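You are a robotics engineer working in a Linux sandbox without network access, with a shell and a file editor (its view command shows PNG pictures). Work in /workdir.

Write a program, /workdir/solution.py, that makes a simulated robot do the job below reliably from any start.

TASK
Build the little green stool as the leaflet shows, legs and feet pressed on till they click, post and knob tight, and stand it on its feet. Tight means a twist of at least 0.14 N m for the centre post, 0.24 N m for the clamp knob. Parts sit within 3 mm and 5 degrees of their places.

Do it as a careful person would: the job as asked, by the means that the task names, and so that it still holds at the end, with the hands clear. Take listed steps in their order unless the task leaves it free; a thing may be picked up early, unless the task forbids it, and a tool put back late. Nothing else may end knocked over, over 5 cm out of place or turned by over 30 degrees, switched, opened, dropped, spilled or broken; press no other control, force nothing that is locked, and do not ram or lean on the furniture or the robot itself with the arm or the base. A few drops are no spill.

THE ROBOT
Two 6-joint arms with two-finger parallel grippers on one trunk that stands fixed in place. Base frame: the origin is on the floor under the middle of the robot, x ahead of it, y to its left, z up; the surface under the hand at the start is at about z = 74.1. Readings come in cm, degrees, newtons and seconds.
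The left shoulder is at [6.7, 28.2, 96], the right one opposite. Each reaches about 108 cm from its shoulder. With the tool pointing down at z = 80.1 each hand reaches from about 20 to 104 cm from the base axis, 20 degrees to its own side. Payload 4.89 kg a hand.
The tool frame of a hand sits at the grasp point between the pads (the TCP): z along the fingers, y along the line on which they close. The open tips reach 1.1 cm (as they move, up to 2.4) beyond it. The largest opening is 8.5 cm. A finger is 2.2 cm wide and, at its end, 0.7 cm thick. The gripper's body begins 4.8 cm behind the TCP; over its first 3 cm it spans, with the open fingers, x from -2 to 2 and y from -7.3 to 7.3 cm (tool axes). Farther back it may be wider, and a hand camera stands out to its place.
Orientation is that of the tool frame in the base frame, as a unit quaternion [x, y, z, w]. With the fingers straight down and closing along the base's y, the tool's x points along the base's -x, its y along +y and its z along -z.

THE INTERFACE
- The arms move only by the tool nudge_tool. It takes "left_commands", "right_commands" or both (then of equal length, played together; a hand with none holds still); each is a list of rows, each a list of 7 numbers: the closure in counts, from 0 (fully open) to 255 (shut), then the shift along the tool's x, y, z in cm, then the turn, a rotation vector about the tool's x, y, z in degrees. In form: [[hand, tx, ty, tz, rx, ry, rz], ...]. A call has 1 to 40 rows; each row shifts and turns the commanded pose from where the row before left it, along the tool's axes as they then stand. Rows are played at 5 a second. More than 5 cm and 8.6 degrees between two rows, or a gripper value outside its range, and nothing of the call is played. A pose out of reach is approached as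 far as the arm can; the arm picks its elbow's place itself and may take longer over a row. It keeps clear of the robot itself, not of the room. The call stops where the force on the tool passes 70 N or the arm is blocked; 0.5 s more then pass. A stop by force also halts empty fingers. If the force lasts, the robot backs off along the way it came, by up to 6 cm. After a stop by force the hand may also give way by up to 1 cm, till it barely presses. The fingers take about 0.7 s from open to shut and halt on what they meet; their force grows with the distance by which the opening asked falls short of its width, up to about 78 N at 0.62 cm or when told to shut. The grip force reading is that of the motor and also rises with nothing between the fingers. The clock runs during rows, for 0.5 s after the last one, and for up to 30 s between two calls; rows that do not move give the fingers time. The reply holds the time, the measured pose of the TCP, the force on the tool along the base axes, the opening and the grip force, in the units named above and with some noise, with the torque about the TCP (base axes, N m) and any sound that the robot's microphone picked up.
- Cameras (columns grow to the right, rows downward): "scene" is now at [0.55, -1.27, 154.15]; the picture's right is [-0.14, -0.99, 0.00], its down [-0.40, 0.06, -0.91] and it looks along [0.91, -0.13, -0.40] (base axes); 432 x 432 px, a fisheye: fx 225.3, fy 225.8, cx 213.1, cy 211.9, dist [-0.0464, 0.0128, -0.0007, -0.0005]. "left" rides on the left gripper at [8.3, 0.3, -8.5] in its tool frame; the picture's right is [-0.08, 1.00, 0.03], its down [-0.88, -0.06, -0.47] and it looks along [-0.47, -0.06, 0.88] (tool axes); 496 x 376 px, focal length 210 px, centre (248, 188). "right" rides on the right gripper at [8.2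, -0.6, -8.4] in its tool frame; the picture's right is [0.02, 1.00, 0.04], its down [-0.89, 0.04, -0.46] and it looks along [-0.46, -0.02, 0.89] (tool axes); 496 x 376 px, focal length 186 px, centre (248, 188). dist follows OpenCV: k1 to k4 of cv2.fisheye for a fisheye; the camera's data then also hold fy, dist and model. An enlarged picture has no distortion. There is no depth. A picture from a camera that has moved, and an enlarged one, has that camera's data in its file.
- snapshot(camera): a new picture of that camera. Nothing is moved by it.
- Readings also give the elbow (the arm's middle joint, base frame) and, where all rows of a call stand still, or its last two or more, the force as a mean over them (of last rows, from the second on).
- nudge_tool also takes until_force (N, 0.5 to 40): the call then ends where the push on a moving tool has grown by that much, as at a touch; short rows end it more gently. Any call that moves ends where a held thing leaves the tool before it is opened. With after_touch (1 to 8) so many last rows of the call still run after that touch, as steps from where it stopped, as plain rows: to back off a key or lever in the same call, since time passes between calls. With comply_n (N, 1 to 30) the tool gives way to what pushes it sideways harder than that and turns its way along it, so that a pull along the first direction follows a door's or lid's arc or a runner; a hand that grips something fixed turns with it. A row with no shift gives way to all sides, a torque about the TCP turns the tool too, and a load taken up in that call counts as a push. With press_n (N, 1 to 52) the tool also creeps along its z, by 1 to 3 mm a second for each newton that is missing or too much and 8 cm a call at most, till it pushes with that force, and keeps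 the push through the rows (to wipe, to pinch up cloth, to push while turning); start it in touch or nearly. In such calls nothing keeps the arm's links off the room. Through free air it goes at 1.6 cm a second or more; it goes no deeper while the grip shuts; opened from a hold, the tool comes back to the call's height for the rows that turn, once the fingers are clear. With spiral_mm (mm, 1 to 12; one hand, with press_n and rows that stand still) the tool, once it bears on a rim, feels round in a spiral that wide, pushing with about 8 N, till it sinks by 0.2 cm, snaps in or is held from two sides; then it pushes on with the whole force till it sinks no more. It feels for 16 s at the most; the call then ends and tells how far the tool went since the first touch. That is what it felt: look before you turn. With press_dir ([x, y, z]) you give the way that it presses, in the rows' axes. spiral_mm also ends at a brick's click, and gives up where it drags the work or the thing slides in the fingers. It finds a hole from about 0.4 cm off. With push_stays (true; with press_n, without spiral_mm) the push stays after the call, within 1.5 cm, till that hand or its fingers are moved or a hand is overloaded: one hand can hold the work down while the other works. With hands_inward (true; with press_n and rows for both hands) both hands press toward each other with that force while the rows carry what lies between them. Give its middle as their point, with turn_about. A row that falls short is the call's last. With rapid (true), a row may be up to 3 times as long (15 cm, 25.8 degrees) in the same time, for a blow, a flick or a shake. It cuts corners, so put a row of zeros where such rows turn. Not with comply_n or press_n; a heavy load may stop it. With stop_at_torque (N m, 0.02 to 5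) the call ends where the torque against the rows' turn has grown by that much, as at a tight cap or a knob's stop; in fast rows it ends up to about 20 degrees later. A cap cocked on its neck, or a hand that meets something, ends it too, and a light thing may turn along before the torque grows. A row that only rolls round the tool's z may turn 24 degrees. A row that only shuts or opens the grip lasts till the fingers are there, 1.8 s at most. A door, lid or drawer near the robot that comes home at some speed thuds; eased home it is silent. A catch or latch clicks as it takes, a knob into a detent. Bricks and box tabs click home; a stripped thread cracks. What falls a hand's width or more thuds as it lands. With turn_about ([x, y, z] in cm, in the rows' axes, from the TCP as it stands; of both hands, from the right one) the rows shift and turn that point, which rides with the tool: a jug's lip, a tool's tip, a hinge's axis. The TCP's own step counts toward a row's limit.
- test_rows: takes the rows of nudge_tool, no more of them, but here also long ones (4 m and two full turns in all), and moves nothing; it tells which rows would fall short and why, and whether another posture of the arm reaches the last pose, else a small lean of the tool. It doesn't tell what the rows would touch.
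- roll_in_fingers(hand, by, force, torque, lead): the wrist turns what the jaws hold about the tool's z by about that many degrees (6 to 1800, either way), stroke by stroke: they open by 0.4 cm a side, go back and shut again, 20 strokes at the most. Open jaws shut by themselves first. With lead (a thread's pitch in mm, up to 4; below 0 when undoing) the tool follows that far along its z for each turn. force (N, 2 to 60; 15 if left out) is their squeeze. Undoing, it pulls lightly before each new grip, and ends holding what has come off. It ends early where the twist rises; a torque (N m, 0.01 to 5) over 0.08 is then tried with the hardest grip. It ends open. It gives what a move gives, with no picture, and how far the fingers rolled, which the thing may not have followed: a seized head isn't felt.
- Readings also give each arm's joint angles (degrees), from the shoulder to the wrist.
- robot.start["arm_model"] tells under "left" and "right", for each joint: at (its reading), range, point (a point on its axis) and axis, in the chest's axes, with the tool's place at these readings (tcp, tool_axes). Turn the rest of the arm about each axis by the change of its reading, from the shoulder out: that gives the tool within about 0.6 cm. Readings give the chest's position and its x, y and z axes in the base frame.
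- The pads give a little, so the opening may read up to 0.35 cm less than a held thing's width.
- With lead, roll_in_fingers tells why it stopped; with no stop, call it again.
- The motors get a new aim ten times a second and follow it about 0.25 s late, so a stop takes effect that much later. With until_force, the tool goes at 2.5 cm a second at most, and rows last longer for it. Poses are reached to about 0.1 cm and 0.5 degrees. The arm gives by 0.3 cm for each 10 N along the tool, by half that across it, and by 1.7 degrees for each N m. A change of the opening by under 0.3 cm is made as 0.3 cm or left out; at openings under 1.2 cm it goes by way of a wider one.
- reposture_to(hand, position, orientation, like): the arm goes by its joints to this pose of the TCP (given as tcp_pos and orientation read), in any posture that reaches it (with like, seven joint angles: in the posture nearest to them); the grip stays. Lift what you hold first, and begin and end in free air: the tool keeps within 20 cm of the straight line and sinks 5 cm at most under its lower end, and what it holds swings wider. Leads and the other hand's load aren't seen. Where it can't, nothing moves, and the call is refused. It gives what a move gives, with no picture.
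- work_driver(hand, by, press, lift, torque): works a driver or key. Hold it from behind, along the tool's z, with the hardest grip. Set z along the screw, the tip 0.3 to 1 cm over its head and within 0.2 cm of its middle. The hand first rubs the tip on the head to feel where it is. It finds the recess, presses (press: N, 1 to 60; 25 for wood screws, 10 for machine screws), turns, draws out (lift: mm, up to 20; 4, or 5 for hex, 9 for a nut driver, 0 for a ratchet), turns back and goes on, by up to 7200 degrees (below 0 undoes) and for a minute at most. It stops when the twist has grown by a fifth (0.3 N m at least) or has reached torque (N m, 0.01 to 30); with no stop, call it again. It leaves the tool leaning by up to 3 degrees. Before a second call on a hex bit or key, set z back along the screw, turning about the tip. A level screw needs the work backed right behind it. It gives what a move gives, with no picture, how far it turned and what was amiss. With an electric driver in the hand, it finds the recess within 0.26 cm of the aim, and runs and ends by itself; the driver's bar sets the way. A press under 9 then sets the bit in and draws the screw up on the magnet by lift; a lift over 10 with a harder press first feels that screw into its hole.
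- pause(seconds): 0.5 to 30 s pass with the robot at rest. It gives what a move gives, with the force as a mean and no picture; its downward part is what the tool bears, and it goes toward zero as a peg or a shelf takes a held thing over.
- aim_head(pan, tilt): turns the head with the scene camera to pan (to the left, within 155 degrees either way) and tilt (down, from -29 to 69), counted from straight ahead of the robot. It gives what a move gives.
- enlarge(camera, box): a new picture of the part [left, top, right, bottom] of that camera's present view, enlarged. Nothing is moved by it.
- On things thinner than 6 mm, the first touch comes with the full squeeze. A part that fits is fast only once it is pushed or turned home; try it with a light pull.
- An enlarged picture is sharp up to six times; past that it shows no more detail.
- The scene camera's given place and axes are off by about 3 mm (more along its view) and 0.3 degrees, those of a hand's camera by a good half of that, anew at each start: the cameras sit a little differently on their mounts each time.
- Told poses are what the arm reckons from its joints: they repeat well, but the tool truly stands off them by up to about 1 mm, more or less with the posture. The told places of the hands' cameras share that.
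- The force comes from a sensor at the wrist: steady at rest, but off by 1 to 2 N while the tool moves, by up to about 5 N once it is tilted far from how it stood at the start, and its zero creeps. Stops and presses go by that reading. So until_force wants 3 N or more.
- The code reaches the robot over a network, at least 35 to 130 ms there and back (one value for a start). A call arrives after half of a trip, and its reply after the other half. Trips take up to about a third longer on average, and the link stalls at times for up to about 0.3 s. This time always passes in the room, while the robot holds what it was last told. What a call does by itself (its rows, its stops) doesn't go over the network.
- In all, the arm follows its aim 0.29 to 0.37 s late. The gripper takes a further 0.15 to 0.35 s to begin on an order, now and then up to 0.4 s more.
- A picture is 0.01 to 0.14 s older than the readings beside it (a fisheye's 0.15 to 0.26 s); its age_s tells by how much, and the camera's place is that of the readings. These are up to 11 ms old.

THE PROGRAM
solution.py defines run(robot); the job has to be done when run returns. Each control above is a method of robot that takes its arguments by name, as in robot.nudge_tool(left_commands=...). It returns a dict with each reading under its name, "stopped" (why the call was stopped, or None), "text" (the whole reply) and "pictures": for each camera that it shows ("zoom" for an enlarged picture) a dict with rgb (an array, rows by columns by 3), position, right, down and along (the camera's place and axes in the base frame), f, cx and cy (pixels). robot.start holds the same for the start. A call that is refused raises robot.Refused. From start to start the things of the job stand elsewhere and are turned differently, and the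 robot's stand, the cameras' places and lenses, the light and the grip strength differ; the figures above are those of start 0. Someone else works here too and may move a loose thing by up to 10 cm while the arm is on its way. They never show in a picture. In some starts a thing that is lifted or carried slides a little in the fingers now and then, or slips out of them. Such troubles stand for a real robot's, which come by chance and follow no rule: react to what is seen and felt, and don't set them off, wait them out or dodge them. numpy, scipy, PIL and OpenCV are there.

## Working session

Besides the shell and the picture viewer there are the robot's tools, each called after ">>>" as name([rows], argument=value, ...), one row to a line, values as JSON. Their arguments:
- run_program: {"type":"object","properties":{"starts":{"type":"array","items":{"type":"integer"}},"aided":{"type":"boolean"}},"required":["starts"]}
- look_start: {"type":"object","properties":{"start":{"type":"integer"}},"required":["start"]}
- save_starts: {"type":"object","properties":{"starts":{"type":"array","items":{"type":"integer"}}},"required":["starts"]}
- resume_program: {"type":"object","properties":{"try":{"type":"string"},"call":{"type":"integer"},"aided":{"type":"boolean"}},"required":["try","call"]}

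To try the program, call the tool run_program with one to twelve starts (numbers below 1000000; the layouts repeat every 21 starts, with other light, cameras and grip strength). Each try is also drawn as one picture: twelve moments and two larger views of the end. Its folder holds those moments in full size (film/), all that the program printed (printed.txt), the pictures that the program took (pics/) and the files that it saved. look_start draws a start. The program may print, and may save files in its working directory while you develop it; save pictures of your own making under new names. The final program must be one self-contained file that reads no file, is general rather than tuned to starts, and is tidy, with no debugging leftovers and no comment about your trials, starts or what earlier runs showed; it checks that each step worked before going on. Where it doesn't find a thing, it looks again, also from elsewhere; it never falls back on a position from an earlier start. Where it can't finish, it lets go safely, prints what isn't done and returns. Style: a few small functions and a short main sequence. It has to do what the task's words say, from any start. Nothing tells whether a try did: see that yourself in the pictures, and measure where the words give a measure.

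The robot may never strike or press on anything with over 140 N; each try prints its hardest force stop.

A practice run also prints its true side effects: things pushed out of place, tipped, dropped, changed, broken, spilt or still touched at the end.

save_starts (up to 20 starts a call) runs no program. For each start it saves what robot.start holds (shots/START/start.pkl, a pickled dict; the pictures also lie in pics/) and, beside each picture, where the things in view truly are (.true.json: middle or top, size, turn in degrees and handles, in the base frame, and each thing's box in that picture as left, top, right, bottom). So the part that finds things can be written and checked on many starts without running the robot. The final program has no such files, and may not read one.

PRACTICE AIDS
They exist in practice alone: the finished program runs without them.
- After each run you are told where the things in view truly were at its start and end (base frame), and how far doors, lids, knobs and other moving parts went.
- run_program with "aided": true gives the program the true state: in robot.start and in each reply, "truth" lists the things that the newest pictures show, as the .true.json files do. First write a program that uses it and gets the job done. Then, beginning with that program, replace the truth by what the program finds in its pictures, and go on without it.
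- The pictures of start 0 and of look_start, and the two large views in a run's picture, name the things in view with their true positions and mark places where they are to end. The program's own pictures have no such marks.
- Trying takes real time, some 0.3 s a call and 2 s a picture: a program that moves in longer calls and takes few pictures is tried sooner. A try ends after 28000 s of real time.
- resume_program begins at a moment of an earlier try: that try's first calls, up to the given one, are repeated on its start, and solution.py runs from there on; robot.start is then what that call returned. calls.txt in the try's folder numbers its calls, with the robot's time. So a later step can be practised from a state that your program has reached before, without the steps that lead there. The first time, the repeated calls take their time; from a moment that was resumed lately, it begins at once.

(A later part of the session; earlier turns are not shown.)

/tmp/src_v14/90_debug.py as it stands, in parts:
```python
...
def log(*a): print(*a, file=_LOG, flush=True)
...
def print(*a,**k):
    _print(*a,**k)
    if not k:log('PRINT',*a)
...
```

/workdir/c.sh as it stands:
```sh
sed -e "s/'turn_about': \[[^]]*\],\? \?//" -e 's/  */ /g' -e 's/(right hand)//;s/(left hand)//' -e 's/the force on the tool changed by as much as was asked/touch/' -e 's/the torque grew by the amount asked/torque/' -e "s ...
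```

>>> run_program(starts=[149,150,151,152,153,154,155,156,157,158,159,160])

```text
start 149: the program ran to its end; ended at 1093 s after 615 calls; force stops 0; side effects: none; picture: runs/072_start149/film.png
truly, at the start (base frame, cm): stool seat middle [84.1, -4.2, 76.5], turned -1.0 degrees; cross brace middle [83.5, -41.7, 76.5], turned -100.0 degrees; centre post middle [65.2, 11.1, 76.0], turned 80.0 degrees; stool leg middle [77.7, 27.3, 77.0], turned -177.0 degrees; stool leg middle [68.1, 30.8, 76.8], turned 125.0 degrees; stool leg middle [95.3, 42.0, 76.2], turned 70.0 degrees; stool leg middle [99.3, 16.9, 76.2], turned 14.0 degrees; clamp knob middle [75.1, 22.3, 76.3], turned -128.0 degrees; rubber foot middle [64.9, -30.4, 76.5], turned -117.0 degrees; rubber foot middle [65.8, -50.8, 76.5], turned 146.0 degrees; rubber foot middle [65.8, -35.9, 76.5], turned -129.0 degrees; rubber foot middle [62.8, -45.9, 76.5], turned -4.0 degrees; stool brace insert middle [76.2, -40.2, 75.3], turned -94.0 degrees
truly, at the end (base frame, cm): stool seat middle [78.8, -9.5, 88.4], turned -3.0 degrees; cross brace middle [78.8, -9.6, 81.0], turned 177.0 degrees; stool leg middle [86.9, -15.9, 82.5], turned -172.0 degrees; stool leg middle [87.5, -4.0, 82.5], turned 0.0 degrees; stool leg middle [70.7, -3.1, 82.5], turned -47.0 degrees; stool leg middle [70.0, -14.9, 82.5], turned 74.0 degrees; rubber foot middle [70.7, -3.1, 75.8], turned -62.0 degrees; rubber foot middle [86.9, -15.9, 75.8], turned 21.0 degrees; rubber foot middle [70.0, -14.9, 75.8], turned -65.0 degrees; rubber foot middle [87.5, -4.0, 75.8], turned 92.0 degrees
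The stool is built and stands on its feet.

start 150: the program ran to its end; ended at 1057 s after 604 calls; force stops 0; side effects: none; picture: runs/072_start150/film.png
truly, at the start (base frame, cm): stool seat middle [87.1, -12.3, 75.5], turned -43.0 degrees; cross brace middle [90.3, -47.7, 75.7], turned 38.0 degrees; centre post middle [75.6, -1.6, 75.0], turned 126.0 degrees; stool leg middle [84.6, 37.7, 75.2], turned -87.0 degrees; stool leg middle [76.8, 18.1, 76.0], turned 177.0 degrees; stool leg middle [106.2, 12.5, 75.2], turned -154.0 degrees; stool leg middle [91.8, 13.0, 81.6], turned 3.0 degrees; clamp knob middle [70.6, 21.6, 75.4], turned -114.0 degrees; rubber foot middle [75.0, -31.8, 75.6], turned 76.0 degrees; rubber foot middle [67.4, -46.1, 75.6], turned 119.0 degrees; rubber foot middle [75.8, -39.1, 75.6], turned -105.0 degrees; rubber foot middle [69.0, -35.4, 75.6], turned -78.0 degrees; stool brace insert middle [81.7, -39.8, 74.4], turned -107.0 degrees; stool leg insert middle [82.8, 17.1, 75.2], turned -85.0 degrees
truly, at the end (base frame, cm): stool seat middle [84.7, -8.8, 87.4], turned -1.0 degrees; cross brace middle [84.7, -8.7, 80.0], turned 179.0 degrees; stool leg middle [93.1, -14.8, 81.6], turned -62.0 degrees; stool leg middle [93.3, -3.0, 81.6], turned -65.0 degrees; stool leg middle [76.4, -2.7, 81.6], turned 123.0 degrees; stool leg middle [76.2, -14.6, 81.6], turned 176.0 degrees; clamp knob middle [84.7, -8.8, 78.5], turned 166.0 degrees; rubber foot middle [93.1, -14.8, 74.8], turned -63.0 degrees; rubber foot middle [93.3, -3.0, 74.8], turned 157.0 degrees; rubber foot middle [76.4, -2.7, 74.8], turned 5.0 degrees; rubber foot middle [76.2, -14.6, 74.8], turned 158.0 degrees
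Mishap: the left hand missed the post.
The stool is built and stands on its feet.

start 151: the program ran to its end; ended at 1078 s after 613 calls; force stops 0; side effects: none; picture: runs/072_start151/film.png
truly, at the start (base frame, cm): stool seat middle [87.9, -1.7, 74.9], turned 101.0 degrees; cross brace middle [92.9, -39.6, 74.9], turned 70.0 degrees; centre post middle [64.5, 5.2, 74.4], turned -108.0 degrees; stool leg middle [67.0, 37.5, 74.9], turned -8.0 degrees; stool leg middle [64.6, 19.8, 75.3], turned 73.0 degrees; stool leg middle [97.3, 21.0, 74.6], turned 3.0 degrees; stool leg middle [93.1, 27.2, 74.6], turned 3.0 degrees; clamp knob middle [74.9, -47.0, 74.8], turned 22.0 degrees; rubber foot middle [75.5, -24.8, 75.0], turned 55.0 degrees; rubber foot middle [72.7, -34.2, 75.0], turned 11.0 degrees; rubber foot middle [72.2, -29.9, 75.0], turned -76.0 degrees; rubber foot middle [69.0, 24.0, 74.9], turned 127.0 degrees; stool leg insert middle [77.9, 26.2, 74.6], turned -83.0 degrees; stool brace insert middle [83.2, -35.4, 73.8], turned -87.0 degrees
truly, at the end (base frame, cm): stool seat middle [83.1, -3.0, 86.8], turned 147.0 degrees; cross brace middle [83.1, -2.9, 79.4], turned 147.0 degrees; stool leg middle [86.9, -12.6, 80.9], turned -98.0 degrees; stool leg middle [72.8, -3.3, 80.9], turned 45.0 degrees; stool leg middle [79.3, 6.6, 80.9], turned 74.0 degrees; stool leg middle [93.4, -2.6, 80.9], turned -162.0 degrees; rubber foot middle [93.4, -2.6, 74.2], turned -154.0 degrees; rubber foot middle [86.9, -12.5, 74.2], turned -106.0 degrees; rubber foot middle [72.8, -3.3, 74.2], turned -138.0 degrees; rubber foot middle [79.3, 6.6, 74.2], turned 19.0 degrees
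Mishap: the seat is no longer where it was seen.
The stool is built and stands on its feet.

start 152: the program ran to its end; ended at 1097 s after 637 calls; force stops 0; side effects: none; picture: runs/072_start152/film.png
truly, at the start (base frame, cm): stool seat middle [83.2, 1.4, 75.5], turned 103.0 degrees; cross brace middle [85.8, -33.5, 75.6], turned 112.0 degrees; centre post middle [72.1, 33.9, 75.8], turned 4.0 degrees; stool leg middle [68.5, 26.1, 76.0], turned -59.0 degrees; stool leg middle [77.2, 47.3, 75.3], turned -85.0 degrees; stool leg middle [98.5, 31.1, 75.3], turned -157.0 degrees; stool leg middle [96.2, 47.5, 75.3], turned -134.0 degrees; clamp knob middle [71.0, -27.9, 75.5], turned -139.0 degrees; rubber foot middle [70.0, -20.5, 75.6], turned -100.0 degrees; rubber foot middle [71.5, -40.4, 75.6], turned 17.0 degrees; rubber foot middle [75.4, 18.4, 75.6], turned -162.0 degrees; rubber foot middle [73.1, -33.4, 75.6], turned 121.0 degrees; stool brace insert middle [80.2, -30.0, 74.5], turned -78.0 degrees; stool leg insert middle [78.9, 28.0, 75.3], turned -78.0 degrees
truly, at the end (base frame, cm): stool seat middle [79.8, 1.3, 87.2], turned -173.0 degrees; cross brace middle [79.8, 1.3, 80.0], turned 7.0 degrees; stool leg middle [87.3, 8.1, 81.5], turned -106.0 degrees; stool leg middle [70.9, 6.1, 81.5], turned -124.0 degrees; stool leg middle [72.3, -5.5, 81.5], turned 109.0 degrees; rubber foot middle [70.9, 6.1, 74.8], turned -74.0 degrees; rubber foot middle [72.3, -5.5, 74.8], turned -11.0 degrees; rubber foot middle [87.3, 8.1, 74.8], turned 159.0 degrees
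Mishap: the fingers met something beside the post.
Mishap: the fingers met something beside the post.
The stool is built and stands on its feet.

start 153: the program ran to its end; ended at 1189 s after 659 calls; force stops 0; side effects: none; picture: runs/072_start153/film.png
truly, at the start (base frame, cm): stool seat middle [83.6, -10.6, 76.5], turned -177.0 degrees; cross brace middle [94.7, -35.4, 76.6], turned -141.0 degrees; centre post middle [74.5, 23.9, 76.7], turned -127.0 degrees; stool leg middle [73.4, 30.5, 77.0], turned 95.0 degrees; stool leg middle [78.3, 7.7, 76.2], turned -96.0 degrees; stool leg middle [103.4, 19.1, 76.4], turned -48.0 degrees; stool leg middle [101.9, 13.7, 76.4], turned 86.0 degrees; clamp knob middle [75.4, -46.7, 76.4], turned 3.0 degrees; rubber foot middle [74.7, -31.2, 76.6], turned 132.0 degrees; rubber foot middle [71.6, 15.2, 76.5], turned 128.0 degrees; rubber foot middle [67.8, -29.3, 75.7], turned 73.0 degrees; rubber foot middle [70.7, -38.4, 76.2], turned 4.0 degrees; stool leg insert middle [84.7, 20.2, 76.2], turned -96.0 degrees
truly, at the end (base frame, cm): stool seat middle [84.9, -7.6, 88.5], turned -28.0 degrees; cross brace middle [84.9, -7.6, 81.0], turned -28.0 degrees; stool leg middle [95.2, -6.3, 82.6], turned -113.0 degrees; stool leg middle [89.6, -16.9, 82.6], turned -78.0 degrees; stool leg middle [74.6, -8.9, 82.6], turned -25.0 degrees; stool leg middle [80.2, 1.6, 82.6], turned -85.0 degrees; rubber foot middle [80.2, 1.6, 75.7], turned 20.0 degrees; rubber foot middle [74.6, -8.9, 75.7], turned -8.0 degrees; rubber foot middle [89.6, -16.9, 75.7], turned -86.0 degrees; rubber foot middle [95.2, -6.3, 75.7], turned -17.0 degrees
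Mishap: the fingers met something beside the post.
Mishap: the foot slipped out of the left hand.
The stool is built and stands on its feet.

start 154: the program ran to its end; ended at 1060 s after 609 calls; force stops 0; side effects: none; picture: runs/072_start154/film.png
truly, at the start (base frame, cm): stool seat middle [89.9, -11.7, 75.8], turned -147.0 degrees; cross brace middle [99.4, -50.8, 75.7], turned -118.0 degrees; centre post middle [64.3, 18.7, 76.0], turned 22.0 degrees; stool leg middle [65.6, 10.1, 75.9], turned -97.0 degrees; stool leg middle [92.5, 3.1, 75.5], turned 99.0 degrees; stool leg middle [93.5, 29.9, 75.5], turned -88.0 degrees; stool leg middle [87.3, 17.2, 81.7], turned 8.0 degrees; clamp knob middle [74.6, -52.7, 75.7], turned -67.0 degrees; rubber foot middle [79.7, -33.2, 75.9], turned 169.0 degrees; rubber foot middle [69.1, 7.4, 75.8], turned -18.0 degrees; rubber foot middle [78.0, -40.8, 75.9], turned -70.0 degrees; rubber foot middle [74.7, -46.5, 75.9], turned 102.0 degrees; stool leg insert middle [77.8, 18.4, 75.5], turned -69.0 degrees
truly, at the end (base frame, cm): stool seat middle [84.9, -14.0, 87.3], turned -24.0 degrees; cross brace middle [84.9, -14.0, 80.1], turned 156.0 degrees; stool leg middle [75.1, -15.9, 81.6], turned 126.0 degrees; stool leg middle [94.7, -12.1, 81.6], turned -50.0 degrees; stool leg middle [90.0, -22.5, 81.6], turned -84.0 degrees; stool leg middle [79.8, -5.4, 81.6], turned 163.0 degrees; rubber foot middle [75.1, -15.9, 75.1], turned 2.0 degrees; rubber foot middle [79.8, -5.4, 75.1], turned 174.0 degrees; rubber foot middle [94.7, -12.1, 75.1], turned 55.0 degrees; rubber foot middle [90.0, -22.5, 75.1], turned -113.0 degrees
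Mishap: the right hand missed the foot.
The stool is built and stands on its feet.

start 155: the program ran to its end; ended at 965 s after 600 calls; force stops 0; side effects: none; picture: runs/072_start155/film.png
truly, at the start (base frame, cm): stool seat middle [85.9, 3.4, 75.2], turned 12.0 degrees; cross brace middle [94.7, -25.8, 75.4], turned 107.0 degrees; centre post middle [74.2, 33.3, 75.4], turned 59.0 degrees; stool leg middle [70.9, 39.5, 74.9], turned -144.0 degrees; stool leg middle [85.7, 22.3, 81.1], turned 115.0 degrees; stool leg middle [99.0, 31.3, 74.9], turned -78.0 degrees; stool leg middle [102.2, 40.8, 74.9], turned -74.0 degrees; clamp knob middle [76.1, -21.0, 75.1], turned -162.0 degrees; rubber foot middle [81.1, -28.6, 75.3], turned -168.0 degrees; rubber foot middle [82.6, -41.7, 75.3], turned 56.0 degrees; rubber foot middle [75.8, 17.5, 75.2], turned -66.0 degrees; stool leg insert middle [83.9, 26.6, 74.9], turned -73.0 degrees
truly, at the end (base frame, cm): stool seat middle [87.3, 0.0, 86.7], turned 22.0 degrees; cross brace middle [87.4, 0.0, 79.5], turned -158.0 degrees; stool leg middle [77.6, 2.2, 81.0], turned 114.0 degrees; stool leg middle [92.7, 8.4, 81.0], turned -93.0 degrees; stool leg middle [82.0, -8.4, 81.0], turned 121.0 degrees; rubber foot middle [82.0, -8.4, 74.5], turned -88.0 degrees; rubber foot middle [77.6, 2.2, 74.5], turned 146.0 degrees; rubber foot middle [92.7, 8.4, 74.5], turned 90.0 degrees
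The stool is built and stands on its feet.

start 156: the program ran to its end; ended at 1024 s after 594 calls; force stops 0; side effects: none; picture: runs/072_start156/film.png
truly, at the start (base frame, cm): stool seat middle [81.9, -23.1, 76.2], turned -168.0 degrees; cross brace middle [83.4, -60.8, 76.3], turned -93.0 degrees; centre post middle [66.3, 17.1, 76.5], turned 40.0 degrees; stool leg middle [69.5, -3.3, 76.7], turned 167.0 degrees; stool leg middle [90.9, 0.0, 76.7], turned 130.0 degrees; stool leg middle [93.5, 10.2, 81.6], turned -3.0 degrees; stool leg middle [93.6, 17.6, 76.0], turned -57.0 degrees; clamp knob middle [65.1, -45.0, 76.1], turned -144.0 degrees; rubber foot middle [71.4, -39.1, 76.3], turned 93.0 degrees; rubber foot middle [60.1, -57.9, 76.3], turned -43.0 degrees; rubber foot middle [70.0, 7.3, 76.3], turned -24.0 degrees; rubber foot middle [57.8, -52.7, 76.0], turned 41.0 degrees; stool brace insert middle [74.7, -51.8, 75.1], turned -109.0 degrees; stool leg insert middle [76.9, 8.1, 76.0], turned -88.0 degrees
truly, at the end (base frame, cm): stool seat middle [74.9, -19.6, 88.2], turned -111.0 degrees; cross brace middle [75.0, -19.6, 80.8], turned 69.0 degrees; stool leg middle [72.3, -9.6, 82.3], turned -62.0 degrees; stool leg middle [77.5, -29.6, 82.3], turned -39.0 degrees; stool leg middle [83.5, -13.8, 82.3], turned 53.0 degrees; stool leg middle [66.4, -25.4, 82.3], turned 120.0 degrees; clamp knob middle [74.9, -19.6, 79.3], turned 80.0 degrees; rubber foot middle [83.5, -13.8, 75.5], turned -70.0 degrees; rubber foot middle [66.4, -25.4, 75.5], turned -38.0 degrees; rubber foot middle [77.5, -29.6, 75.5], turned -98.0 degrees; rubber foot middle [72.3, -9.6, 75.5], turned -22.0 degrees
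The stool is built and stands on its feet.

start 157: the program ran to its end; ended at 967 s after 597 calls; force stops 0; side effects: none; picture: runs/072_start157/film.png
truly, at the start (base frame, cm): stool seat middle [79.6, -22.9, 76.6], turned -164.0 degrees; cross brace middle [78.5, -57.7, 76.8], turned -121.0 degrees; centre post middle [73.7, 4.8, 76.8], turned -39.0 degrees; stool leg middle [74.0, 14.6, 82.6], turned -177.0 degrees; stool leg middle [94.3, -8.6, 76.3], turned 102.0 degrees; stool leg middle [88.3, 21.8, 76.3], turned 89.0 degrees; stool leg middle [98.0, 7.4, 76.3], turned 24.0 degrees; clamp knob middle [64.2, -2.0, 75.7], turned 28.0 degrees; rubber foot middle [66.8, -43.5, 76.7], turned 92.0 degrees; rubber foot middle [58.5, -61.9, 76.7], turned -55.0 degrees; rubber foot middle [59.2, -52.4, 76.7], turned 27.0 degrees; rubber foot middle [61.6, -41.1, 76.7], turned -45.0 degrees; stool leg insert middle [80.7, 6.9, 76.3], turned -88.0 degrees; stool brace insert middle [70.9, -55.1, 75.6], turned -107.0 degrees
truly, at the end (base frame, cm): stool seat middle [77.9, -20.0, 88.2], turned 178.0 degrees; cross brace middle [77.9, -20.0, 81.0], turned 178.0 degrees; stool leg middle [69.6, -25.5, 82.5], turned 84.0 degrees; stool leg middle [69.9, -14.0, 82.5], turned -2.0 degrees; stool leg middle [86.3, -14.6, 82.5], turned 46.0 degrees; rubber foot middle [69.6, -25.5, 75.9], turned 75.0 degrees; rubber foot middle [86.3, -14.6, 75.9], turned 101.0 degrees; rubber foot middle [69.9, -14.0, 75.9], turned 129.0 degrees
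Mishap: the left hand missed the leg.
The stool is built and stands on its feet.

start 158: the program ran to its end; ended at 1091 s after 626 calls; force stops 0; side effects: none; picture: runs/072_start158/film.png
truly, at the start (base frame, cm): stool seat middle [81.4, -0.5, 76.3], turned -80.0 degrees; cross brace middle [88.2, -38.2, 76.4], turned 160.0 degrees; centre post middle [69.5, 28.7, 76.6], turned 121.0 degrees; stool leg middle [69.8, 22.3, 76.8], turned -10.0 degrees; stool leg middle [70.4, 12.6, 76.0], turned -88.0 degrees; stool leg middle [100.9, 32.0, 76.0], turned -176.0 degrees; stool leg middle [104.5, 22.7, 76.0], turned -30.0 degrees; clamp knob middle [67.8, 37.4, 76.2], turned -25.0 degrees; rubber foot middle [65.7, -24.1, 76.3], turned 77.0 degrees; rubber foot middle [68.9, -42.7, 76.3], turned -175.0 degrees; rubber foot middle [68.0, -35.7, 76.3], turned -119.0 degrees; rubber foot middle [72.0, -24.9, 76.3], turned 125.0 degrees; stool leg insert middle [79.6, 29.2, 76.0], turned -85.0 degrees; stool brace insert middle [78.4, -30.2, 75.1], turned -78.0 degrees
truly, at the end (base frame, cm): stool seat middle [79.7, -0.2, 88.7], turned 177.0 degrees; cross brace middle [79.6, -0.2, 81.0], turned 177.0 degrees; stool leg middle [88.7, 5.6, 82.6], turned -83.0 degrees; stool leg middle [71.3, 6.4, 82.6], turned -104.0 degrees; stool leg middle [70.7, -5.9, 82.6], turned -161.0 degrees; rubber foot middle [71.3, 6.4, 75.6], turned 98.0 degrees; rubber foot middle [70.7, -5.9, 75.6], turned -14.0 degrees; rubber foot middle [88.7, 5.6, 75.6], turned 36.0 degrees
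Mishap: the seat slipped out of the left hand.
Mishap: the left hand missed the knob.
The stool is built and stands on its feet.

start 159: the program ran to its end; ended at 1416 s after 804 calls; force stops 0; side effects: none; picture: runs/072_start159/film.png
truly, at the start (base frame, cm): stool seat middle [87.6, -3.9, 75.5], turned -4.0 degrees; cross brace middle [88.2, -34.6, 75.7], turned 139.0 degrees; centre post middle [86.1, 46.5, 75.0], turned 45.0 degrees; stool leg middle [74.7, 35.6, 75.9], turned 3.0 degrees; stool leg middle [75.3, 23.0, 75.9], turned -31.0 degrees; stool leg middle [103.8, 21.9, 75.2], turned -77.0 degrees; stool leg middle [101.3, 17.7, 80.6], turned -154.0 degrees; clamp knob middle [84.1, 14.1, 74.6], turned -98.0 degrees; rubber foot middle [74.6, -27.1, 75.6], turned 69.0 degrees; rubber foot middle [68.9, -42.0, 75.6], turned 82.0 degrees; rubber foot middle [64.6, -25.5, 75.6], turned 85.0 degrees; rubber foot middle [68.9, -37.4, 75.6], turned -169.0 degrees; stool leg insert middle [84.0, 27.4, 75.2], turned -106.0 degrees; stool brace insert middle [79.0, -31.8, 74.4], turned -84.0 degrees
truly, at the end (base frame, cm): stool seat middle [80.8, -3.1, 75.5], turned -11.0 degrees; cross brace middle [80.8, -3.1, 82.6], turned 169.0 degrees; centre post middle [80.8, -3.1, 79.9], turned -27.0 degrees; stool leg middle [71.7, -7.2, 81.1], turned 0.0 degrees; stool leg middle [87.7, -10.3, 81.1], turned -22.0 degrees; stool leg middle [73.9, 4.1, 81.1], turned -55.0 degrees; stool leg middle [89.9, 0.9, 81.1], turned -85.0 degrees; clamp knob middle [80.8, -3.1, 84.0], turned -180.0 degrees; rubber foot middle [74.6, -27.1, 75.6], turned 69.0 degrees; rubber foot middle [71.7, -7.2, 87.6], turned 42.0 degrees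; rubber foot middle [87.7, -10.3, 87.6], turned -16.0 degrees; rubber foot middle [63.0, -58.9, 75.3], turned -65.0 degrees
Mishap: the foot slipped out of the right hand.
Mishap: the foot slipped out of the right hand.
Mishap: the foot slipped out of the left hand.
Mishap: the foot slipped out of the right hand.
Mishap: the right hand missed the foot.
Mishap: the foot slipped out of the right hand.
Mishap: the foot slipped out of the right hand.
Mishap: the right hand missed the foot.
Mishap: the right hand missed the foot.
Mishap: the right hand missed the foot.
Not done: fit a foot, fit a foot, stand the stool on its feet.

start 160: the program ran to its end; ended at 981 s after 591 calls; force stops 0; side effects: none; picture: runs/072_start160/film.png
truly, at the start (base frame, cm): stool seat middle [87.5, -1.7, 75.1], turned -80.0 degrees; cross brace middle [94.7, -43.3, 75.2], turned 121.0 degrees; centre post middle [64.4, 30.3, 75.4], turned -5.0 degrees; stool leg middle [67.9, 37.0, 75.5], turned 178.0 degrees; stool leg middle [85.9, 12.6, 74.8], turned -89.0 degrees; stool leg middle [96.6, 24.7, 74.8], turned 100.0 degrees; stool leg middle [85.9, 22.1, 81.3], turned -61.0 degrees; clamp knob middle [69.4, 21.3, 75.0], turned 135.0 degrees; rubber foot middle [69.1, -26.4, 75.2], turned 145.0 degrees; rubber foot middle [77.4, -41.9, 75.2], turned 120.0 degrees; rubber foot middle [80.1, -29.5, 75.2], turned -5.0 degrees; rubber foot middle [71.9, -36.3, 75.2], turned -171.0 degrees; stool brace insert middle [85.6, -33.9, 74.0], turned -74.0 degrees; stool leg insert middle [76.9, 26.5, 74.8], turned -87.0 degrees
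truly, at the end (base frame, cm): stool seat middle [82.1, -1.8, 87.2], turned -24.0 degrees; cross brace middle [82.0, -1.8, 79.7], turned -25.0 degrees; stool leg middle [87.4, -10.8, 81.3], turned -108.0 degrees; stool leg middle [92.3, 0.1, 81.3], turned 17.0 degrees; stool leg middle [76.8, 7.2, 81.3], turned 56.0 degrees; stool leg middle [71.8, -3.7, 81.3], turned -128.0 degrees; rubber foot middle [92.3, 0.1, 74.4], turned -155.0 degrees; rubber foot middle [76.8, 7.2, 74.4], turned -65.0 degrees; rubber foot middle [71.8, -3.7, 74.4], turned -114.0 degrees; rubber foot middle [87.4, -10.8, 74.4], turned 160.0 degrees
The stool is built and stands on its feet.
```

```bash
cd /workdir && awk '/== mount foot/{n++} n>=1' runs/072_start159/log.txt | grep -v '^     ' | sh c.sh 150 | head -150
```

```text
== mount foot real 905
GRASP right seat [75.94 -4.55 85.73] [ 0. 0. -1.] w5.8 held [ 0. -0. 12.05]
== pick real 906
GRASP right foot [ 64.31 -25.35 77.05] [ 0.08 -0.06 -0.99] w5.2 held [0. 0. 2.57]
 #412 t757 L16 [48.06, 32.96, 120.2] F[-1.6, -0.3, -1.1] Mz-0.02 op5.08/0 q7=-6
 #413 t760 R10 [63.11, -30.5, 91.32] F[-0.3, -0.2, -0.3] Mz0.03 op6.53/0 q7=-0
 #415 t761 L3 [47.95, 32.96, 119.99] F[-0.9, 0.0, -0.4] Mz-0.02 op5.08/0 q7=-6
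 #416 t763 R7 [63.72, -24.83, 84.55] F[-0.3, -0.2, 0.6] Mz0.04 op6.53/0 q7=5
SEEN foot [ 64.56 -25.57 75.71] ax[-0. 0. 1.] q0.95 q2 0.96 hole 0.03 -1.00
GRASP right foot [ 64.56 -25.57 77.22] [ 0. -0. -1.] w5.2 held [ 0. -0. 2.57]
 #418 t764 R2 [64.58, -25.59, 84.72] F[-0.2, -0.1, -0.2] Mz0.01 op5.19/0 q7=3
 #419 t766 R3 [64.52, -25.59, 80.89] F[-1.0, -0.4, 0.3] Mz0.0 op5.19/0 q7=3
 #420 t768 {until_force: 5} R10 [64.53, -25.58, 77.15] F[-0.2, -0.2, 0.1] Mz0.01 op5.19/0 q7=3
 #421 t770 R1 [64.54, -25.58, 77.15] F[-0.7, -0.1, 0.3] Mz0.02 op3.51/0 q7=3
 #422 t771 R1 [64.54, -25.58, 77.19] F[-0.6, 0.2, 0.6] Mz0.02 op2.93/5 q7=3
 #423 t772 R1 [64.54, -25.58, 77.19] F[-0.2, -0.6, 0.7] Mz0.02 op2.93/5 q7=3
 #424 t774 R1 [64.53, -25.58, 77.2] F[-0.5, -0.2, 0.1] Mz0.02 op3.39/1 q7=3 stopped in row 1 : the held thing left the tool
 #425 t775 R1 [64.53, -25.58, 77.21] F[-0.4, -0.5, 0.3] Mz0.01 op2.81/8 q7=3
 #426 t776 R1 [64.53, -25.58, 77.21] F[-0.8, -0.3, 0.2] Mz0.01 op2.81/8 q7=3
 #427 t778 R5 [64.53, -25.59, 81.2] F[-0.5, 0.2, 0.0] Mz0.01 op2.81/7 q7=3
LOAD foot [ 64.68 -25.7 79.47] ax[-0.01 0. 1. ] q0.82 held [-0.18 -0.11 2.8 ] [ 0.01 0. -1. ]
== line_up real 929
 #430 t782 R15 [83.48, -11.22, 92.43] F[0.4, -0.2, 0.3] Mz0.02 op2.81/7 q7=109
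LOAD foot [ 83.36 -11.34 90.77] ax[-0.01 0. 1. ] q0.81 held [-0.18 -0.11 2.74] [ 0.01 0. -1. ]
SEAT seat [75.93 -4.59 75.45] ax[0. 0. 1.] q0.70 free q0.83 tilt0.6
 #435 t784 R2 [83.41, -11.42, 91.62] F[-0.3, -0.1, -0.4] Mz0.02 op3.19/36 q7=110
 #436 t785 R2 [83.41, -11.42, 91.62] F[0.2, -0.2, -0.5] Mz0.03 op3.19/36 q7=110
HOME [ 83.41 -11.4 89.45]
 #437 t788 {until_force: 5} R10 [83.4, -11.38, 89.36] F[-0.4, 0.1, 0.9] Mz0.01 op3.19/37 q7=110 stopped in row 10 : touch
 #438 t789 R4 [83.4, -11.38, 89.37] F[-0.5, 0.1, 0.9] Mz0.01 op3.19/36 q7=110
 #439 t790 R1 [83.4, -11.38, 89.36] F[-0.3, 0.0, 0.4] Mz0.01 op4.99/0 q7=110
== push_top real 949
 #440 t792 R3 [83.31, -11.49, 92.7] F[-0.3, 0.0, 0.2] Mz0.0 op4.99/0 q7=110
 #441 t794 R1 [83.31, -11.49, 92.7] F[-0.3, -0.6, 0.1] Mz-0.01 op0.0/37 q7=110
 #442 t796 {until_force: 5.0} R7 [83.29, -11.49, 91.23] F[-0.5, 0.3, 1.0] Mz0.02 op0.0/41 q7=110 stopped in row 7 : touch
 #443 t798 {press_n: 52} R8 [83.33, -11.46, 91.06] F[-9.7, -2.9, 52.3] Mz0.03 op0.0/40 q7=110 heard: snap
 #444 t800 R4 [83.33, -11.44, 91.1] F[-1.7, -0.3, 5.3] Mz0.01 op0.0/41 q7=110
 #445 t801 R2 [83.3, -11.54, 92.45] F[0.0, 0.0, -0.2] Mz-0.01 op0.0/37 q7=110
 #446 t802 R4 [83.29, -11.54, 92.45] F[0.0, 0.0, -0.2] Mz-0.01 op0.0/37 q7=110
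 #447 t804 R4 [83.34, -11.54, 96.39] F[0.0, 0.0, 0.0] Mz-0.01 op0.0/37 q7=110
== mount foot real 964
GRASP left seat [75.93 -4.59 85.73] [-0. -0. -1.] w5.8 held [ 0. 0. 12.05]
== pick real 965
GRASP right foot [ 68.88 -42.07 76.97] [-0.02 -0. -1. ] w5.2 held [ 0. -0. 2.57]
 #448 t807 R11 [63.16, -40.95, 91.11] F[-0.1, 0.3, 0.3] Mz0.01 op6.53/0 q7=88
 #450 t809 R4 [69.0, -42.06, 84.49] F[-0.1, -0.3, 0.3] Mz0.02 op6.53/0 q7=88
SEEN foot [ 68.9 -41.92 75.83] ax[-0. 0.03 1. ] q0.95 q2 0.96 hole 0.03 -1.00
GRASP right foot [ 68.89 -41.87 77.33] [ 0. -0.03 -1. ] w5.2 held [0. 0. 2.57]
 #452 t811 R2 [68.9, -41.63, 84.83] F[0.0, 0.2, 0.6] Mz0.0 op5.13/0 q7=89
 #453 t812 R3 [68.88, -41.72, 81.0] F[-0.2, 0.0, 0.1] Mz0.0 op5.13/0 q7=89
 #454 t815 {until_force: 5} R10 [68.9, -41.91, 77.28] F[-0.2, 0.2, 0.0] Mz0.02 op5.13/0 q7=88
 #455 t816 R1 [68.88, -41.89, 77.36] F[-0.1, -0.3, 0.1] Mz0.0 op3.45/0 q7=88
 #456 t817 R1 [68.88, -41.89, 77.39] F[0.3, 0.0, 0.9] Mz0.01 op3.04/3 q7=88
 #457 t818 R1 [68.88, -41.89, 77.39] F[0.6, -0.1, 1.2] Mz0.01 op3.04/3 q7=88
 #458 t820 R1 [68.86, -41.89, 77.32] F[-0.3, -0.5, 0.1] Mz0.01 op2.84/16 q7=88 stopped in row 1 : the held thing left the tool
 #459 t821 R1 [68.86, -41.89, 77.32] F[-0.1, -0.1, 0.1] Mz0.01 op2.81/8 q7=88
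 #460 t822 R1 [68.86, -41.89, 77.32] F[-0.4, -0.6, 0.1] Mz0.01 op2.81/8 q7=88
 #461 FAILED [47.97, 32.96, 120.01] 5.08 0.0 [68.84, -41.9, 81.33] 2.64 0.0
PRINT Mishap: the foot slipped out of the right hand.
== free_hands real 983
 #462 t826 R1 [68.84, -41.9, 81.33] F[0.2, -0.4, 0.4] Mz-0.01 op4.44/0 q7=88
 #463 t827 R3 [68.8, -41.71, 87.33] F[-0.7, -0.5, -0.8] Mz0.01 op4.44/0 q7=89
 #464 t831 R15 [47.99, -32.99, 120.04] F[-0.3, -0.3, 0.2] Mz0.01 op4.44/0 q7=-6
 #467 t834 L11 [69.96, 30.09, 111.94] F[-2.5, -0.4, -1.7] Mz-0.15 op8.53/0 q7=-82 R11 [70.07, -37.87, 111.85] F[-0.3, 0.0, 0.3] Mz0.01 op8.53/0 q7=-89
SURVEY table 73.70 scale 0.972 
== mount foot real 992
GRASP right seat [75.93 -4.58 85.72] [-0. -0. -1.] w5.8 held [-0. 0. 12.05]
== pick real 992
GRASP right foot [ 68.83 -42.07 76.89] [-0.03 -0.01 -1. ] w5.2 held [ 0. -0. 2.57]
 #470 t838 L11 [48.01, 32.97, 120.02] F[-1.0, -0.6, -0.3] Mz-0.01 op8.53/0 q7=-6
 #471 t842 R14 [63.99, -44.94, 91.11] F[0.1, 1.0, 0.3] Mz0.03 op6.53/0 q7=44
 #473 t844 R4 [69.15, -42.09, 84.33] F[-0.7, 0.1, 0.3] Mz0.02 op6.53/0 q7=48
SEEN foot [ 68.75 -42.03 75.67] ax[ 0. -0.01 1. ] q0.98 q2 0.98 hole 0.03 -1.00
GRASP right foot [ 68.75 -42.04 77.17] [-0. 0.01 -1. ] w5.2 held [ 0. -0. 2.57]
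 #475 t845 R2 [68.74, -42.05, 84.72] F[0.1, 0.0, 0.4] Mz0.02 op5.13/0 q7=47
 #476 t846 R3 [68.74, -42.07, 80.83] F[0.2, -0.4, 0.6] Mz0.01 op5.13/0 q7=48
 #477 t849 {until_force: 5} R10 [68.76, -42.06, 77.13] F[0.1, 0.4, 0.0] Mz0.01 op5.13/0 q7=47
 #478 t850 R1 [68.75, -42.06, 77.12] F[0.6, 0.3, -0.2] Mz0.02 op3.45/0 q7=47
 #479 t852 R1 [68.76, -42.06, 77.15] F[1.0, 0.0, 0.7] Mz0.01 op2.99/3 q7=47
 #480 t853 R1 [68.76, -42.06, 77.15] F[0.9, -0.2, 0.9] Mz0.01 op2.99/3 q7=47
 #481 t855 R1 [68.73, -42.06, 77.21] F[0.0, -0.5, 0.4] Mz0.01 op2.73/12 q7=47 stopped in row 1 : the held thing left the tool
 #482 t856 R1 [68.72, -42.06, 77.21] F[0.5, -0.1, 0.4] Mz0.02 op3.39/1 q7=47 stopped in row 1 : the held thing left the tool
 #483 t858 R1 [68.71, -42.05, 77.19] F[0.1, 0.1, -0.2] Mz0.02 op2.75/14 q7=47 stopped in row 1 : the held thing left the tool
 #484 t859 R1 [68.71, -42.04, 77.17] F[-0.1, 0.2, 0.6] Mz0.02 op3.04/12 q7=47 stopped in row 1 : the held thing left the tool
 #485 t860 R1 [68.7, -42.04, 77.2] F[0.4, 0.3, 0.6] Mz0.01 op3.04/10 q7=47 stopped in row 1 : the held thing left the tool
 #486 t862 R1 [68.7, -42.04, 77.22] F[0.0, 0.3, -0.2] Mz0.01 op3.57/1 q7=47 stopped in row 1 : the held thing left the tool
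 #487 t863 R1 [68.69, -42.04, 77.19] F[0.2, 0.0, 0.0] Mz0.01 op2.96/4 q7=47 stopped in row 1 : the held thing left the tool
 #488 t865 R1 [68.69, -42.03, 77.2] F[0.9, 0.0, 0.2] Mz0.01 op3.04/11 q7=47 stopped in row 1 : the held thing left the tool
 #489 t867 R5 [68.67, -42.01, 81.21] F[0.7, 0.5, -0.4] Mz0.0 op2.73/9 q7=47
LOAD foot [ 68.63 -42.17 79.53] ax[-0. -0.01 1. ] q0.77 held [-0.14 -0.13 2.75] [ 0. 0. -1.]
== line_up real 1021
 #492 t870 R13 [67.01, -9.03, 92.4] F[-0.2, 0.3, 0.0] Mz0.01 op2.73/9 q7=116
LOAD foot [66.85 -9.11 90.71] ax[0. 0. 1.] q0.77 held [-0.11 -0.13 2.76] [ 0. 0. -1.]
SEAT seat [76.18 -4.57 75.47] ax[-0. -0. 1.] q0.73 free q0.85 tilt1.5
 #497 t873 R2 [67.34, -9.13, 91.57] F[0.4, -0.2, -0.2] Mz0.03 op3.19/33 q7=115
 #498 t874 R2 [67.34, -9.13, 91.58] F[0.7, -0.4, 0.2] Mz0.03 op3.19/32 q7=115
HOME [67.33 -9.13 89.49]
 #499 t876 {until_force: 5} R10 [67.37, -9.1, 89.34] F[-0.6, 0.4, 3.5] Mz0.03 op3.19/32 q7=115
 #500 t878 R4 [67.37, -9.1, 89.36] F[-0.3, 0.3, 0.7] Mz0.02 op3.19/33 q7=115
 #501 t880 R1 [67.36, -9.1, 89.36] F[0.4, 0.3, 0.5] Mz0.02 op4.99/0 q7=115
== push_top real 1040
 #502 t881 R3 [67.19, -9.22, 92.7] F[0.8, 0.1, -0.1] Mz0.02 op4.99/0 q7=115
 #503 t882 R1 [67.19, -9.22, 92.7] F[0.7, 0.5, -0.3] Mz0.01 op0.0/36 q7=115
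 #504 t885 {until_force: 5.0} R7 [67.22, -9.1, 91.17] F[0.0, 0.7, 0.3] Mz0.03 op0.0/36 q7=115 heard: snap stopped in row 7 : touch
 #505 t887 {press_n: 52} R8 [67.29, -9.1, 91.09] F[-10.2, -3.4, 51.5] Mz0.01 op0.0/41 q7=115
 #506 t888 R4 [67.26, -9.1, 91.14] F[0.3, -0.4, 0.3] Mz0.02 op0.0/36 q7=115
 #507 t890 R2 [67.11, -9.21, 92.72] F[0.0, 0.3, -0.1] Mz0.0 op0.0/35 q7=115
 #508 t891 R4 [67.12, -9.21, 92.72] F[0.2, 0.1, -0.3] Mz0.0 op0.0/36 q7=115
 #509 t893 R4 [67.22, -9.22, 96.7] F[0.0, 0.3, 0.0] Mz0.01 op0.0/36 q7=115
== mount foot real 1053
GRASP left seat [76.18 -4.57 85.75] [ 0. 0. -1.] w5.8 held [ 0. -0. 12.05]
== pick real 1053
GRASP right foot [ 68.89 -37.53 76.93] [ 0.02 0.04 -1. ] w5.2 held [0. 0. 2.57]
 #510 t896 R9 [62.72, -37.09, 91.0] F[0.6, 0.3, 0.4] Mz0.01 op6.55/0 q7=90
 #512 t897 R5 [68.81, -37.87, 84.4] F[0.3, 0.3, 0.2] Mz0.02 op6.55/0 q7=90
SEEN foot [ 68.92 -37.33 75.71] ax[-0. 0. 1.] q0.98 q2 0.98 hole 0.03 -1.00
GRASP right foot [ 68.91 -37.32 77.22] [ 0. -0. -1.] w5.2 held [ 0. -0. 2.57]
 #514 t899 R2 [68.92, -37.31, 84.7] F[0.1, -0.2, -0.2] Mz0.02 op5.16/0 q7=92
 #515 t900 R3 [68.82, -37.32, 80.92] F[0.0, 0.6, 0.4] Mz0.02 op5.16/0 q7=92
 #516 t903 {until_force: 5} R10 [68.91, -37.35, 77.21] F[0.3, 0.5, 0.3] Mz0.02 op5.16/0 q7=92
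 #517 t904 R1 [68.91, -37.35, 77.21] F[0.8, 0.4, 0.1] Mz0.02 op3.45/0 q7=92
 #518 t905 R1 [68.94, -37.36, 77.24] F[0.3, -0.1, 0.4] Mz0.02 op3.04/3 q7=92
 #519 t906 R1 [68.94, -37.36, 77.24] F[0.5, 0.2, 0.0] Mz0.01 op3.04/2 q7=92
 #520 t907 R1 [68.94, -37.34, 77.24] F[0.1, 0.1, 0.3] Mz0.01 op2.67/10 q7=92
 #521 t908 R1 [68.93, -37.34, 77.24] F[0.3, -0.1, 0.7] Mz0.01 op2.67/10 q7=92
 #522 t910 R5 [68.93, -37.36, 81.23] F[0.3, 0.4, -0.3] Mz0.01 op2.67/10 q7=92
LOAD foot [ 68.78 -37.45 79.46] ax[-0.01 0.01 1. ] q0.78 held [-0.1 -0.15 2.84] [-0. 0. -1.]
== line_up real 1070
 #525 FAILED [47.99, 32.98, 120.02] 8.53 0.1 [68.77, -7.11, 94.24] 2.61 0.0
PRINT Mishap: the foot slipped out of the right hand.
== free_hands real 1074
 #526 t916 R1 [68.76, -7.13, 94.24] F[-0.7, 0.6, 0.3] Mz0.01 op4.41/0 q7=-67
 #527 t918 R4 [68.76, -7.13, 100.23] F[-0.1, 0.0, -0.3] Mz0.0 op4.41/0 q7=-67
 #528 t921 R13 [48.06, -32.97, 120.07] F[0.1, 0.3, -0.8] Mz0.0 op4.41/0 q7=-6
 #531 t925 L13 [78.42, 16.04, 111.96] F[-2.0, -1.1, -1.7] Mz-0.13 op8.53/0 q7=-71 R13 [81.65, -22.12, 112.21] F[0.2, 0.8, 0.1] Mz-0.01 op8.53/0 q7=-77
SURVEY table 73.70 scale 0.972 
 #534 t929 R14 [47.94, -32.91, 119.88] F[-0.6, 0.4, 0.2] Mz0.01 op8.53/0 q7=-6
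 #535 t933 L15 [73.83, -10.17, 101.23] F[-1.1, -0.7, -0.5] Mz-0.01 op8.53/0 q7=98
 #537 t936 L11 [74.02, 1.09, 101.25] F[-0.8, -0.5, -0.9] Mz-0.01 op8.53/0 q7=-49
 #539 t940 L14 [47.87, 32.93, 120.02] F[-1.2, -0.4, -0.7] Mz0.0 op8.53/0 q7=-6
 #540 t944 R17 [77.92, 1.21, 101.38] F[-0.1, 0.2, -0.5] Mz0.01 op8.53/0 q7=132
 #542 t946 R10 [70.07, -4.59, 107.34] F[-0.4, 0.7, 0.1] Mz0.01 op8.53/0 q7=20
 #544 t949 R10 [78.13, -10.26, 101.27] F[0.1, 0.5, 0.1] Mz0.0 op8.53/0 q7=-96
 #546 t953 R15 [47.98, -32.93, 120.04] F[0.4, 0.6, 0.1] Mz0.01 op8.53/0 q7=-6
STRAY foot [67.47 -9.93 89.43] ax[ 0.38 0.92 -0.14] q0.27
== mount foot real 1109
== pick real 1109
GRASP left foot [68.23 -8.73 90.52] [-0.43 -0.67 -0.61] w5.2 held [0.77 0. 2.53]
 #548 t964 L14 [71.6, -3.69, 95.18] F[0.3, 1.4, 1.0] Mz0.04 op5.13/0 q7=64
 #549 t965 L3 [69.83, -6.29, 92.81] F[0.4, 1.7, 1.1] Mz0.05 op5.13/0 q7=67
```

```bash
cd /workdir && awk '/#549 /{n++} n>=1' runs/072_start159/log.txt | python -c "
import sys,re
o=''
for l in sys.stdin:
    l=l.rstrip()
    if l.startswith('  #'):
        m=re.search(r'#(\d+) t\d+ +[LR]1 .* op(\S+)',l)
        if m:o+=' '+m.group(2)+('!' if 'stopped' in l else '')
        elif 'FAILED' in l or 'touch' in l or 'force on the tool' in l:o+='\n'+re.sub(' +',' ',l)[:110]+'\n'
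    elif l.startswith(('GRASP','SEEN','LOAD','PRINT','STRAY')) and 'seat' not in l[:18]:o+='\n'+re.sub(' +',' ',l)[:120]
print(o)
"; cat st7.py
```

```text
 3.45/0 3.19/9 3.19/10
LOAD foot [71.36 -3.57 94.38] ax[ 0.47 0.87 -0.13] q0.17 held [ 0.72 -0. 2.57] [-0.72 0. -0.69]
 #557 FAILED [73.7, -0.6, 96.37] 2.96 0.1 [47.98, -32.94, 120.02] 8.53 0.0

PRINT Mishap: the foot slipped out of the left hand. 4.76/0
STRAY foot [ 85.58 -10.32 89.29] ax[ 0.02 -0.05 1. ] q0.18
GRASP right foot [ 85.62 -10.39 90.79] [-0.02 0.05 -1. ] w5.2 held [-0. 0. 2.57] 3.51/0 2.99/0 2.99/0 2.84/7 2.84/8 2.84/7 2.84/7 2.84/7 2.84/7 2.81/8 2.81/7
 #594 FAILED [47.98, 32.92, 120.14] 8.53 0.1 [85.69, -10.42, 93.53] 2.61 0.1

PRINT Mishap: the foot slipped out of the right hand. 4.41/0
STRAY foot [ 85.44 -10.42 89.41] ax[ 0.03 -0.04 1. ] q0.19
GRASP right foot [ 85.48 -10.47 90.91] [-0.03 0.04 -1. ] w5.2 held [-0. -0. 2.57] 3.45/0 2.93/0 2.93/0 2.64/1 2.64/1 2.64/0 2.64/0 2.64/1 2.64/0 2.64/0 2.64/0
PRINT Mishap: the right hand missed the foot. 4.44/0
STRAY foot [ 85.48 -10.53 89.18] ax[ 0.03 -0.06 1. ] q0.18
GRASP right foot [ 85.52 -10.62 90.68] [-0.03 0.06 -1. ] w5.2 held [ 0. -0. 2.57] 3.45/0 2.99/2 2.99/2 2.96/20 2.96/20
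 #661 FAILED [47.93, 32.89, 120.02] 8.53 0.0 [85.63, -10.86, 95.44] 2.55 0.1

PRINT Mishap: the foot slipped out of the right hand. 4.35/0
STRAY foot [86.16 -9.77 89.24] ax[ 0.17 -0.38 0.91] q0.21
GRASP right foot [ 86.31 -10.23 90.83] [-0.08 0.26 -0.96] w5.2 held [0.2 0. 2.72] 3.51/1 2.99/2 2.99/2 2.96/20 2.96/19
 #692 FAILED [48.08, 33.11, 119.89] 8.53 0.1 [86.62, -11.24, 95.13] 2.44 0.1

PRINT Mishap: the foot slipped out of the right hand. 4.21/0
STRAY foot [86.35 -9.61 89.2 ] ax[ 0.26 -0.4 0.88] q0.24
GRASP right foot [ 86.4 -10.01 90.99] [ 0. 0.19 -0.98] w5.2 held [0.43 0. 2.84] 3.39/0 2.93/0 2.93/0 2.64/0 2.64/1 2.64/0 2.64/0 2.64/0 2.64/0 2.64/0 2.64/0
PRINT Mishap: the right hand missed the foot. 4.44/0
STRAY foot [86.25 -9.92 89.59] ax[ 0.01 -0.03 1. ] q0.20
GRASP right foot [86.27 -9.97 91.09] [-0.01 0.03 -1. ] w5.2 held [-0. -0. 2.57] 3.45/0 2.93/0 2.93/0 2.64/0 2.64/0 2.64/0 2.64/0 2.64/0 2.64/0 2.64/0 2.64/0
PRINT Mishap: the right hand missed the foot. 4.44/0
STRAY foot [86.32 -9.74 89.2 ] ax[ 0.06 -0.01 1. ] q0.20
GRASP right foot [86.21 -9.69 90.86] [ 0.09 -0.04 -1. ] w5.2 held [0.2 0. 2.72] 3.51/0 2.93/0 2.93/0 2.67/2 2.67/1 2.67/1 2.67/1 2.67/1 2.67/1 2.67/1 2.67/1
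PRINT Mishap: the right hand missed the foot. 4.44/0
PRINT Not done: fit a foot, fit a foot, stand the stool on its feet.
import glob,re,sys,collections
rows=[]
for r in sorted(glob.glob(sys.argv[1])):
    L=open(r+'/log.txt').read().splitlines();i=0
    for i,l in enumerate(L):
        if l.startswith('SEEN foot'):
            seq=[];j=i+1;after=[];slip=None;started=False
            while j<len(L) and not L[j].startswith(('SEEN','== mount','HOME','== pick')):
                m=re.search(r'[RL](\d+) \[.*? op([\d.]+)/(\d+)',L[j])
                if 'until_force' in L[j] and not seq:started=True
                elif m and started and m[1]=='1' and not after:seq.append(f"{m[2]}/{m[3]}"+'!'*('left the tool' in L[j]))
                elif m and seq:after.append(f"{m[2]}/{m[3]}"+'!'*('left the tool' in L[j]))
                if 'slipped' in L[j]:slip=len(after);break
                if 'Mishap' in L[j]:break
                j+=1
            rows.append((r[5:],seq,after[:3],slip))
c=collections.Counter()
for r,seq,after,slip in rows:
    flag=any('!' in s for s in seq);c[flag,slip is not None]+=1
    if flag or slip is not None:print(r,' '.join(seq),'|',' '.join(after),'SLIP'*(slip is not None))
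print(c)
import random
for r,seq,after,slip in random.Random(1).sample(rows,14):print(r,' '.join(seq),'|',' '.join(after))
```

```bash
cd /workdir && grep -c 'foot slipped\|missed the foot' runs/05[1-8]_*/log.txt runs/06*/log.txt runs/072*/log.txt | grep -v ':0'; python - <<'E'
import re,glob
# final pinch state, state after lift, per run
for f in sorted(glob.glob('/workdir/runs/05[78]_*/log.txt')+glob.glob('/workdir/runs/072_*/log.txt')):
    s=open(f).read();sc=re.findall(r'scale (\S+)',s)[-1];o=[]
    for m in re.finditer(r'SEEN foot.*?(?=LOAD|PRINT)',s,re.S):
        L=[l for l in m.group(0).split('\n') if re.search(r' [LR]1 ',l)]
        if L:o.append('%d:'%len(L)+re.search(r'op(\S+)',L[-1]).group(1))
    print(f[23:26],sc,*o)
E
```

```text
runs/051_start76/log.txt:1
runs/051_start80/log.txt:1
runs/053_start103/log.txt:1
runs/053_start84/log.txt:1
runs/053_start86/log.txt:1
runs/053_start88/log.txt:1
runs/056_start104/log.txt:1
runs/056_start109/log.txt:1
runs/057_start114/log.txt:2
runs/057_start122/log.txt:1
runs/057_start123/log.txt:1
runs/058_start132/log.txt:1
runs/072_start153/log.txt:1
runs/072_start154/log.txt:1
runs/072_start159/log.txt:10
110 0.984 6:2.85/8 5:2.85/10 5:2.8/10 5:2.8/10
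114 1.006 5:3.0/8 5:3.0/8 5:3.0/10 5:3.0/9 5:3.0/8 5:3.0/9 5:2.95/8 5:3.0/8
115 0.972 5:2.72/12 5:2.72/12 5:2.69/13 5:2.72/11
116 1.046 5:3.08/10 5:3.08/10 5:3.12/10 5:3.12/10
117 0.964 5:2.79/10 5:2.84/11 5:2.84/10 5:2.84/9
118 1.020 5:3.09/11 5:3.09/10 5:3.09/12 5:3.12/10
119 0.977 5:2.92/12 5:2.92/12 5:2.88/11 5:2.92/11
120 0.994 6:2.83/10 5:2.87/10 5:2.87/9 5:2.87/8
121 0.986 5:2.89/9 6:2.89/9 5:2.92/8 5:2.92/8
122 1.018 5:2.96/11 3:3.08/8 5:3.0/10 5:2.96/11 5:3.0/10
123 1.033 5:3.08/14 5:2.84/13 5:2.92/12 5:2.87/13 5:2.92/16
124 1.036 5:3.04/8 5:2.96/9 6:2.99/8 5:2.96/9
125 1.011 5:2.91/11 5:2.91/12 7:2.94/9 5:2.91/12
126 1.017 5:2.93/10 5:2.93/8 5:2.88/8 5:2.83/10
127 1.008 7:2.83/20 6:2.97/14 5:2.92/16 5:2.83/19
128 1.005 8:2.91/8 5:2.83/9 6:2.91/8 7:2.91/8
129 0.998 10:2.92/8 7:2.85/9 6:2.77/12 7:2.77/13
130 1.002 6:2.91/15 11:3.0/12 9:3.0/11 5:2.97/15
131 0.984 11:2.85/6 11:2.85/6 11:2.85/6 11:2.89/7
132 1.012 6:2.88/11 11:2.76/0 6:2.94/8 5:2.88/11 5:2.85/12
133 0.969 5:2.77/10 5:2.77/10 5:2.77/10 5:2.74/11
134 0.966 11:2.83/6 11:2.83/5 11:2.83/6 11:2.89/6
135 1.008 5:2.93/13 5:3.0/11 5:3.0/10 5:2.96/13
136 0.975 5:2.81/11 5:2.83/10 5:2.83/10 5:2.81/11
149 1.002 5:2.91/12 5:2.91/10 5:2.91/11 5:2.89/11
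150 1.003 6:2.84/8 7:2.72/12 5:2.81/10 6:2.84/8
151 1.005 5:2.97/13 3:3.08/8 5:2.97/12 5:2.97/13
152 0.989 5:2.93/10 5:2.93/10 5:2.93/10 5:2.93/10
153 1.011 5:2.79/12 5:2.79/13 5:2.79/13 9:2.92/8 5:2.79/12
154 0.972 5:2.72/8 11:2.8/7 11:2.67/0 5:2.67/10 5:2.67/9
155 0.972 11:2.84/5 11:2.81/7 11:2.84/6 11:2.84/7
156 1.001 5:2.99/11 5:2.99/10 5:2.99/13 5:2.99/12
157 0.974 5:2.83/8 5:2.89/8 11:2.89/7 7:2.83/8
158 1.040 5:3.0/9 7:3.04/8 5:3.0/8 5:3.0/9
159 0.972 6:2.81/8 6:2.81/8 11:3.04/11 5:2.67/10
160 1.021 5:2.94/13 7:3.01/12 5:3.01/13 6:2.94/14
```

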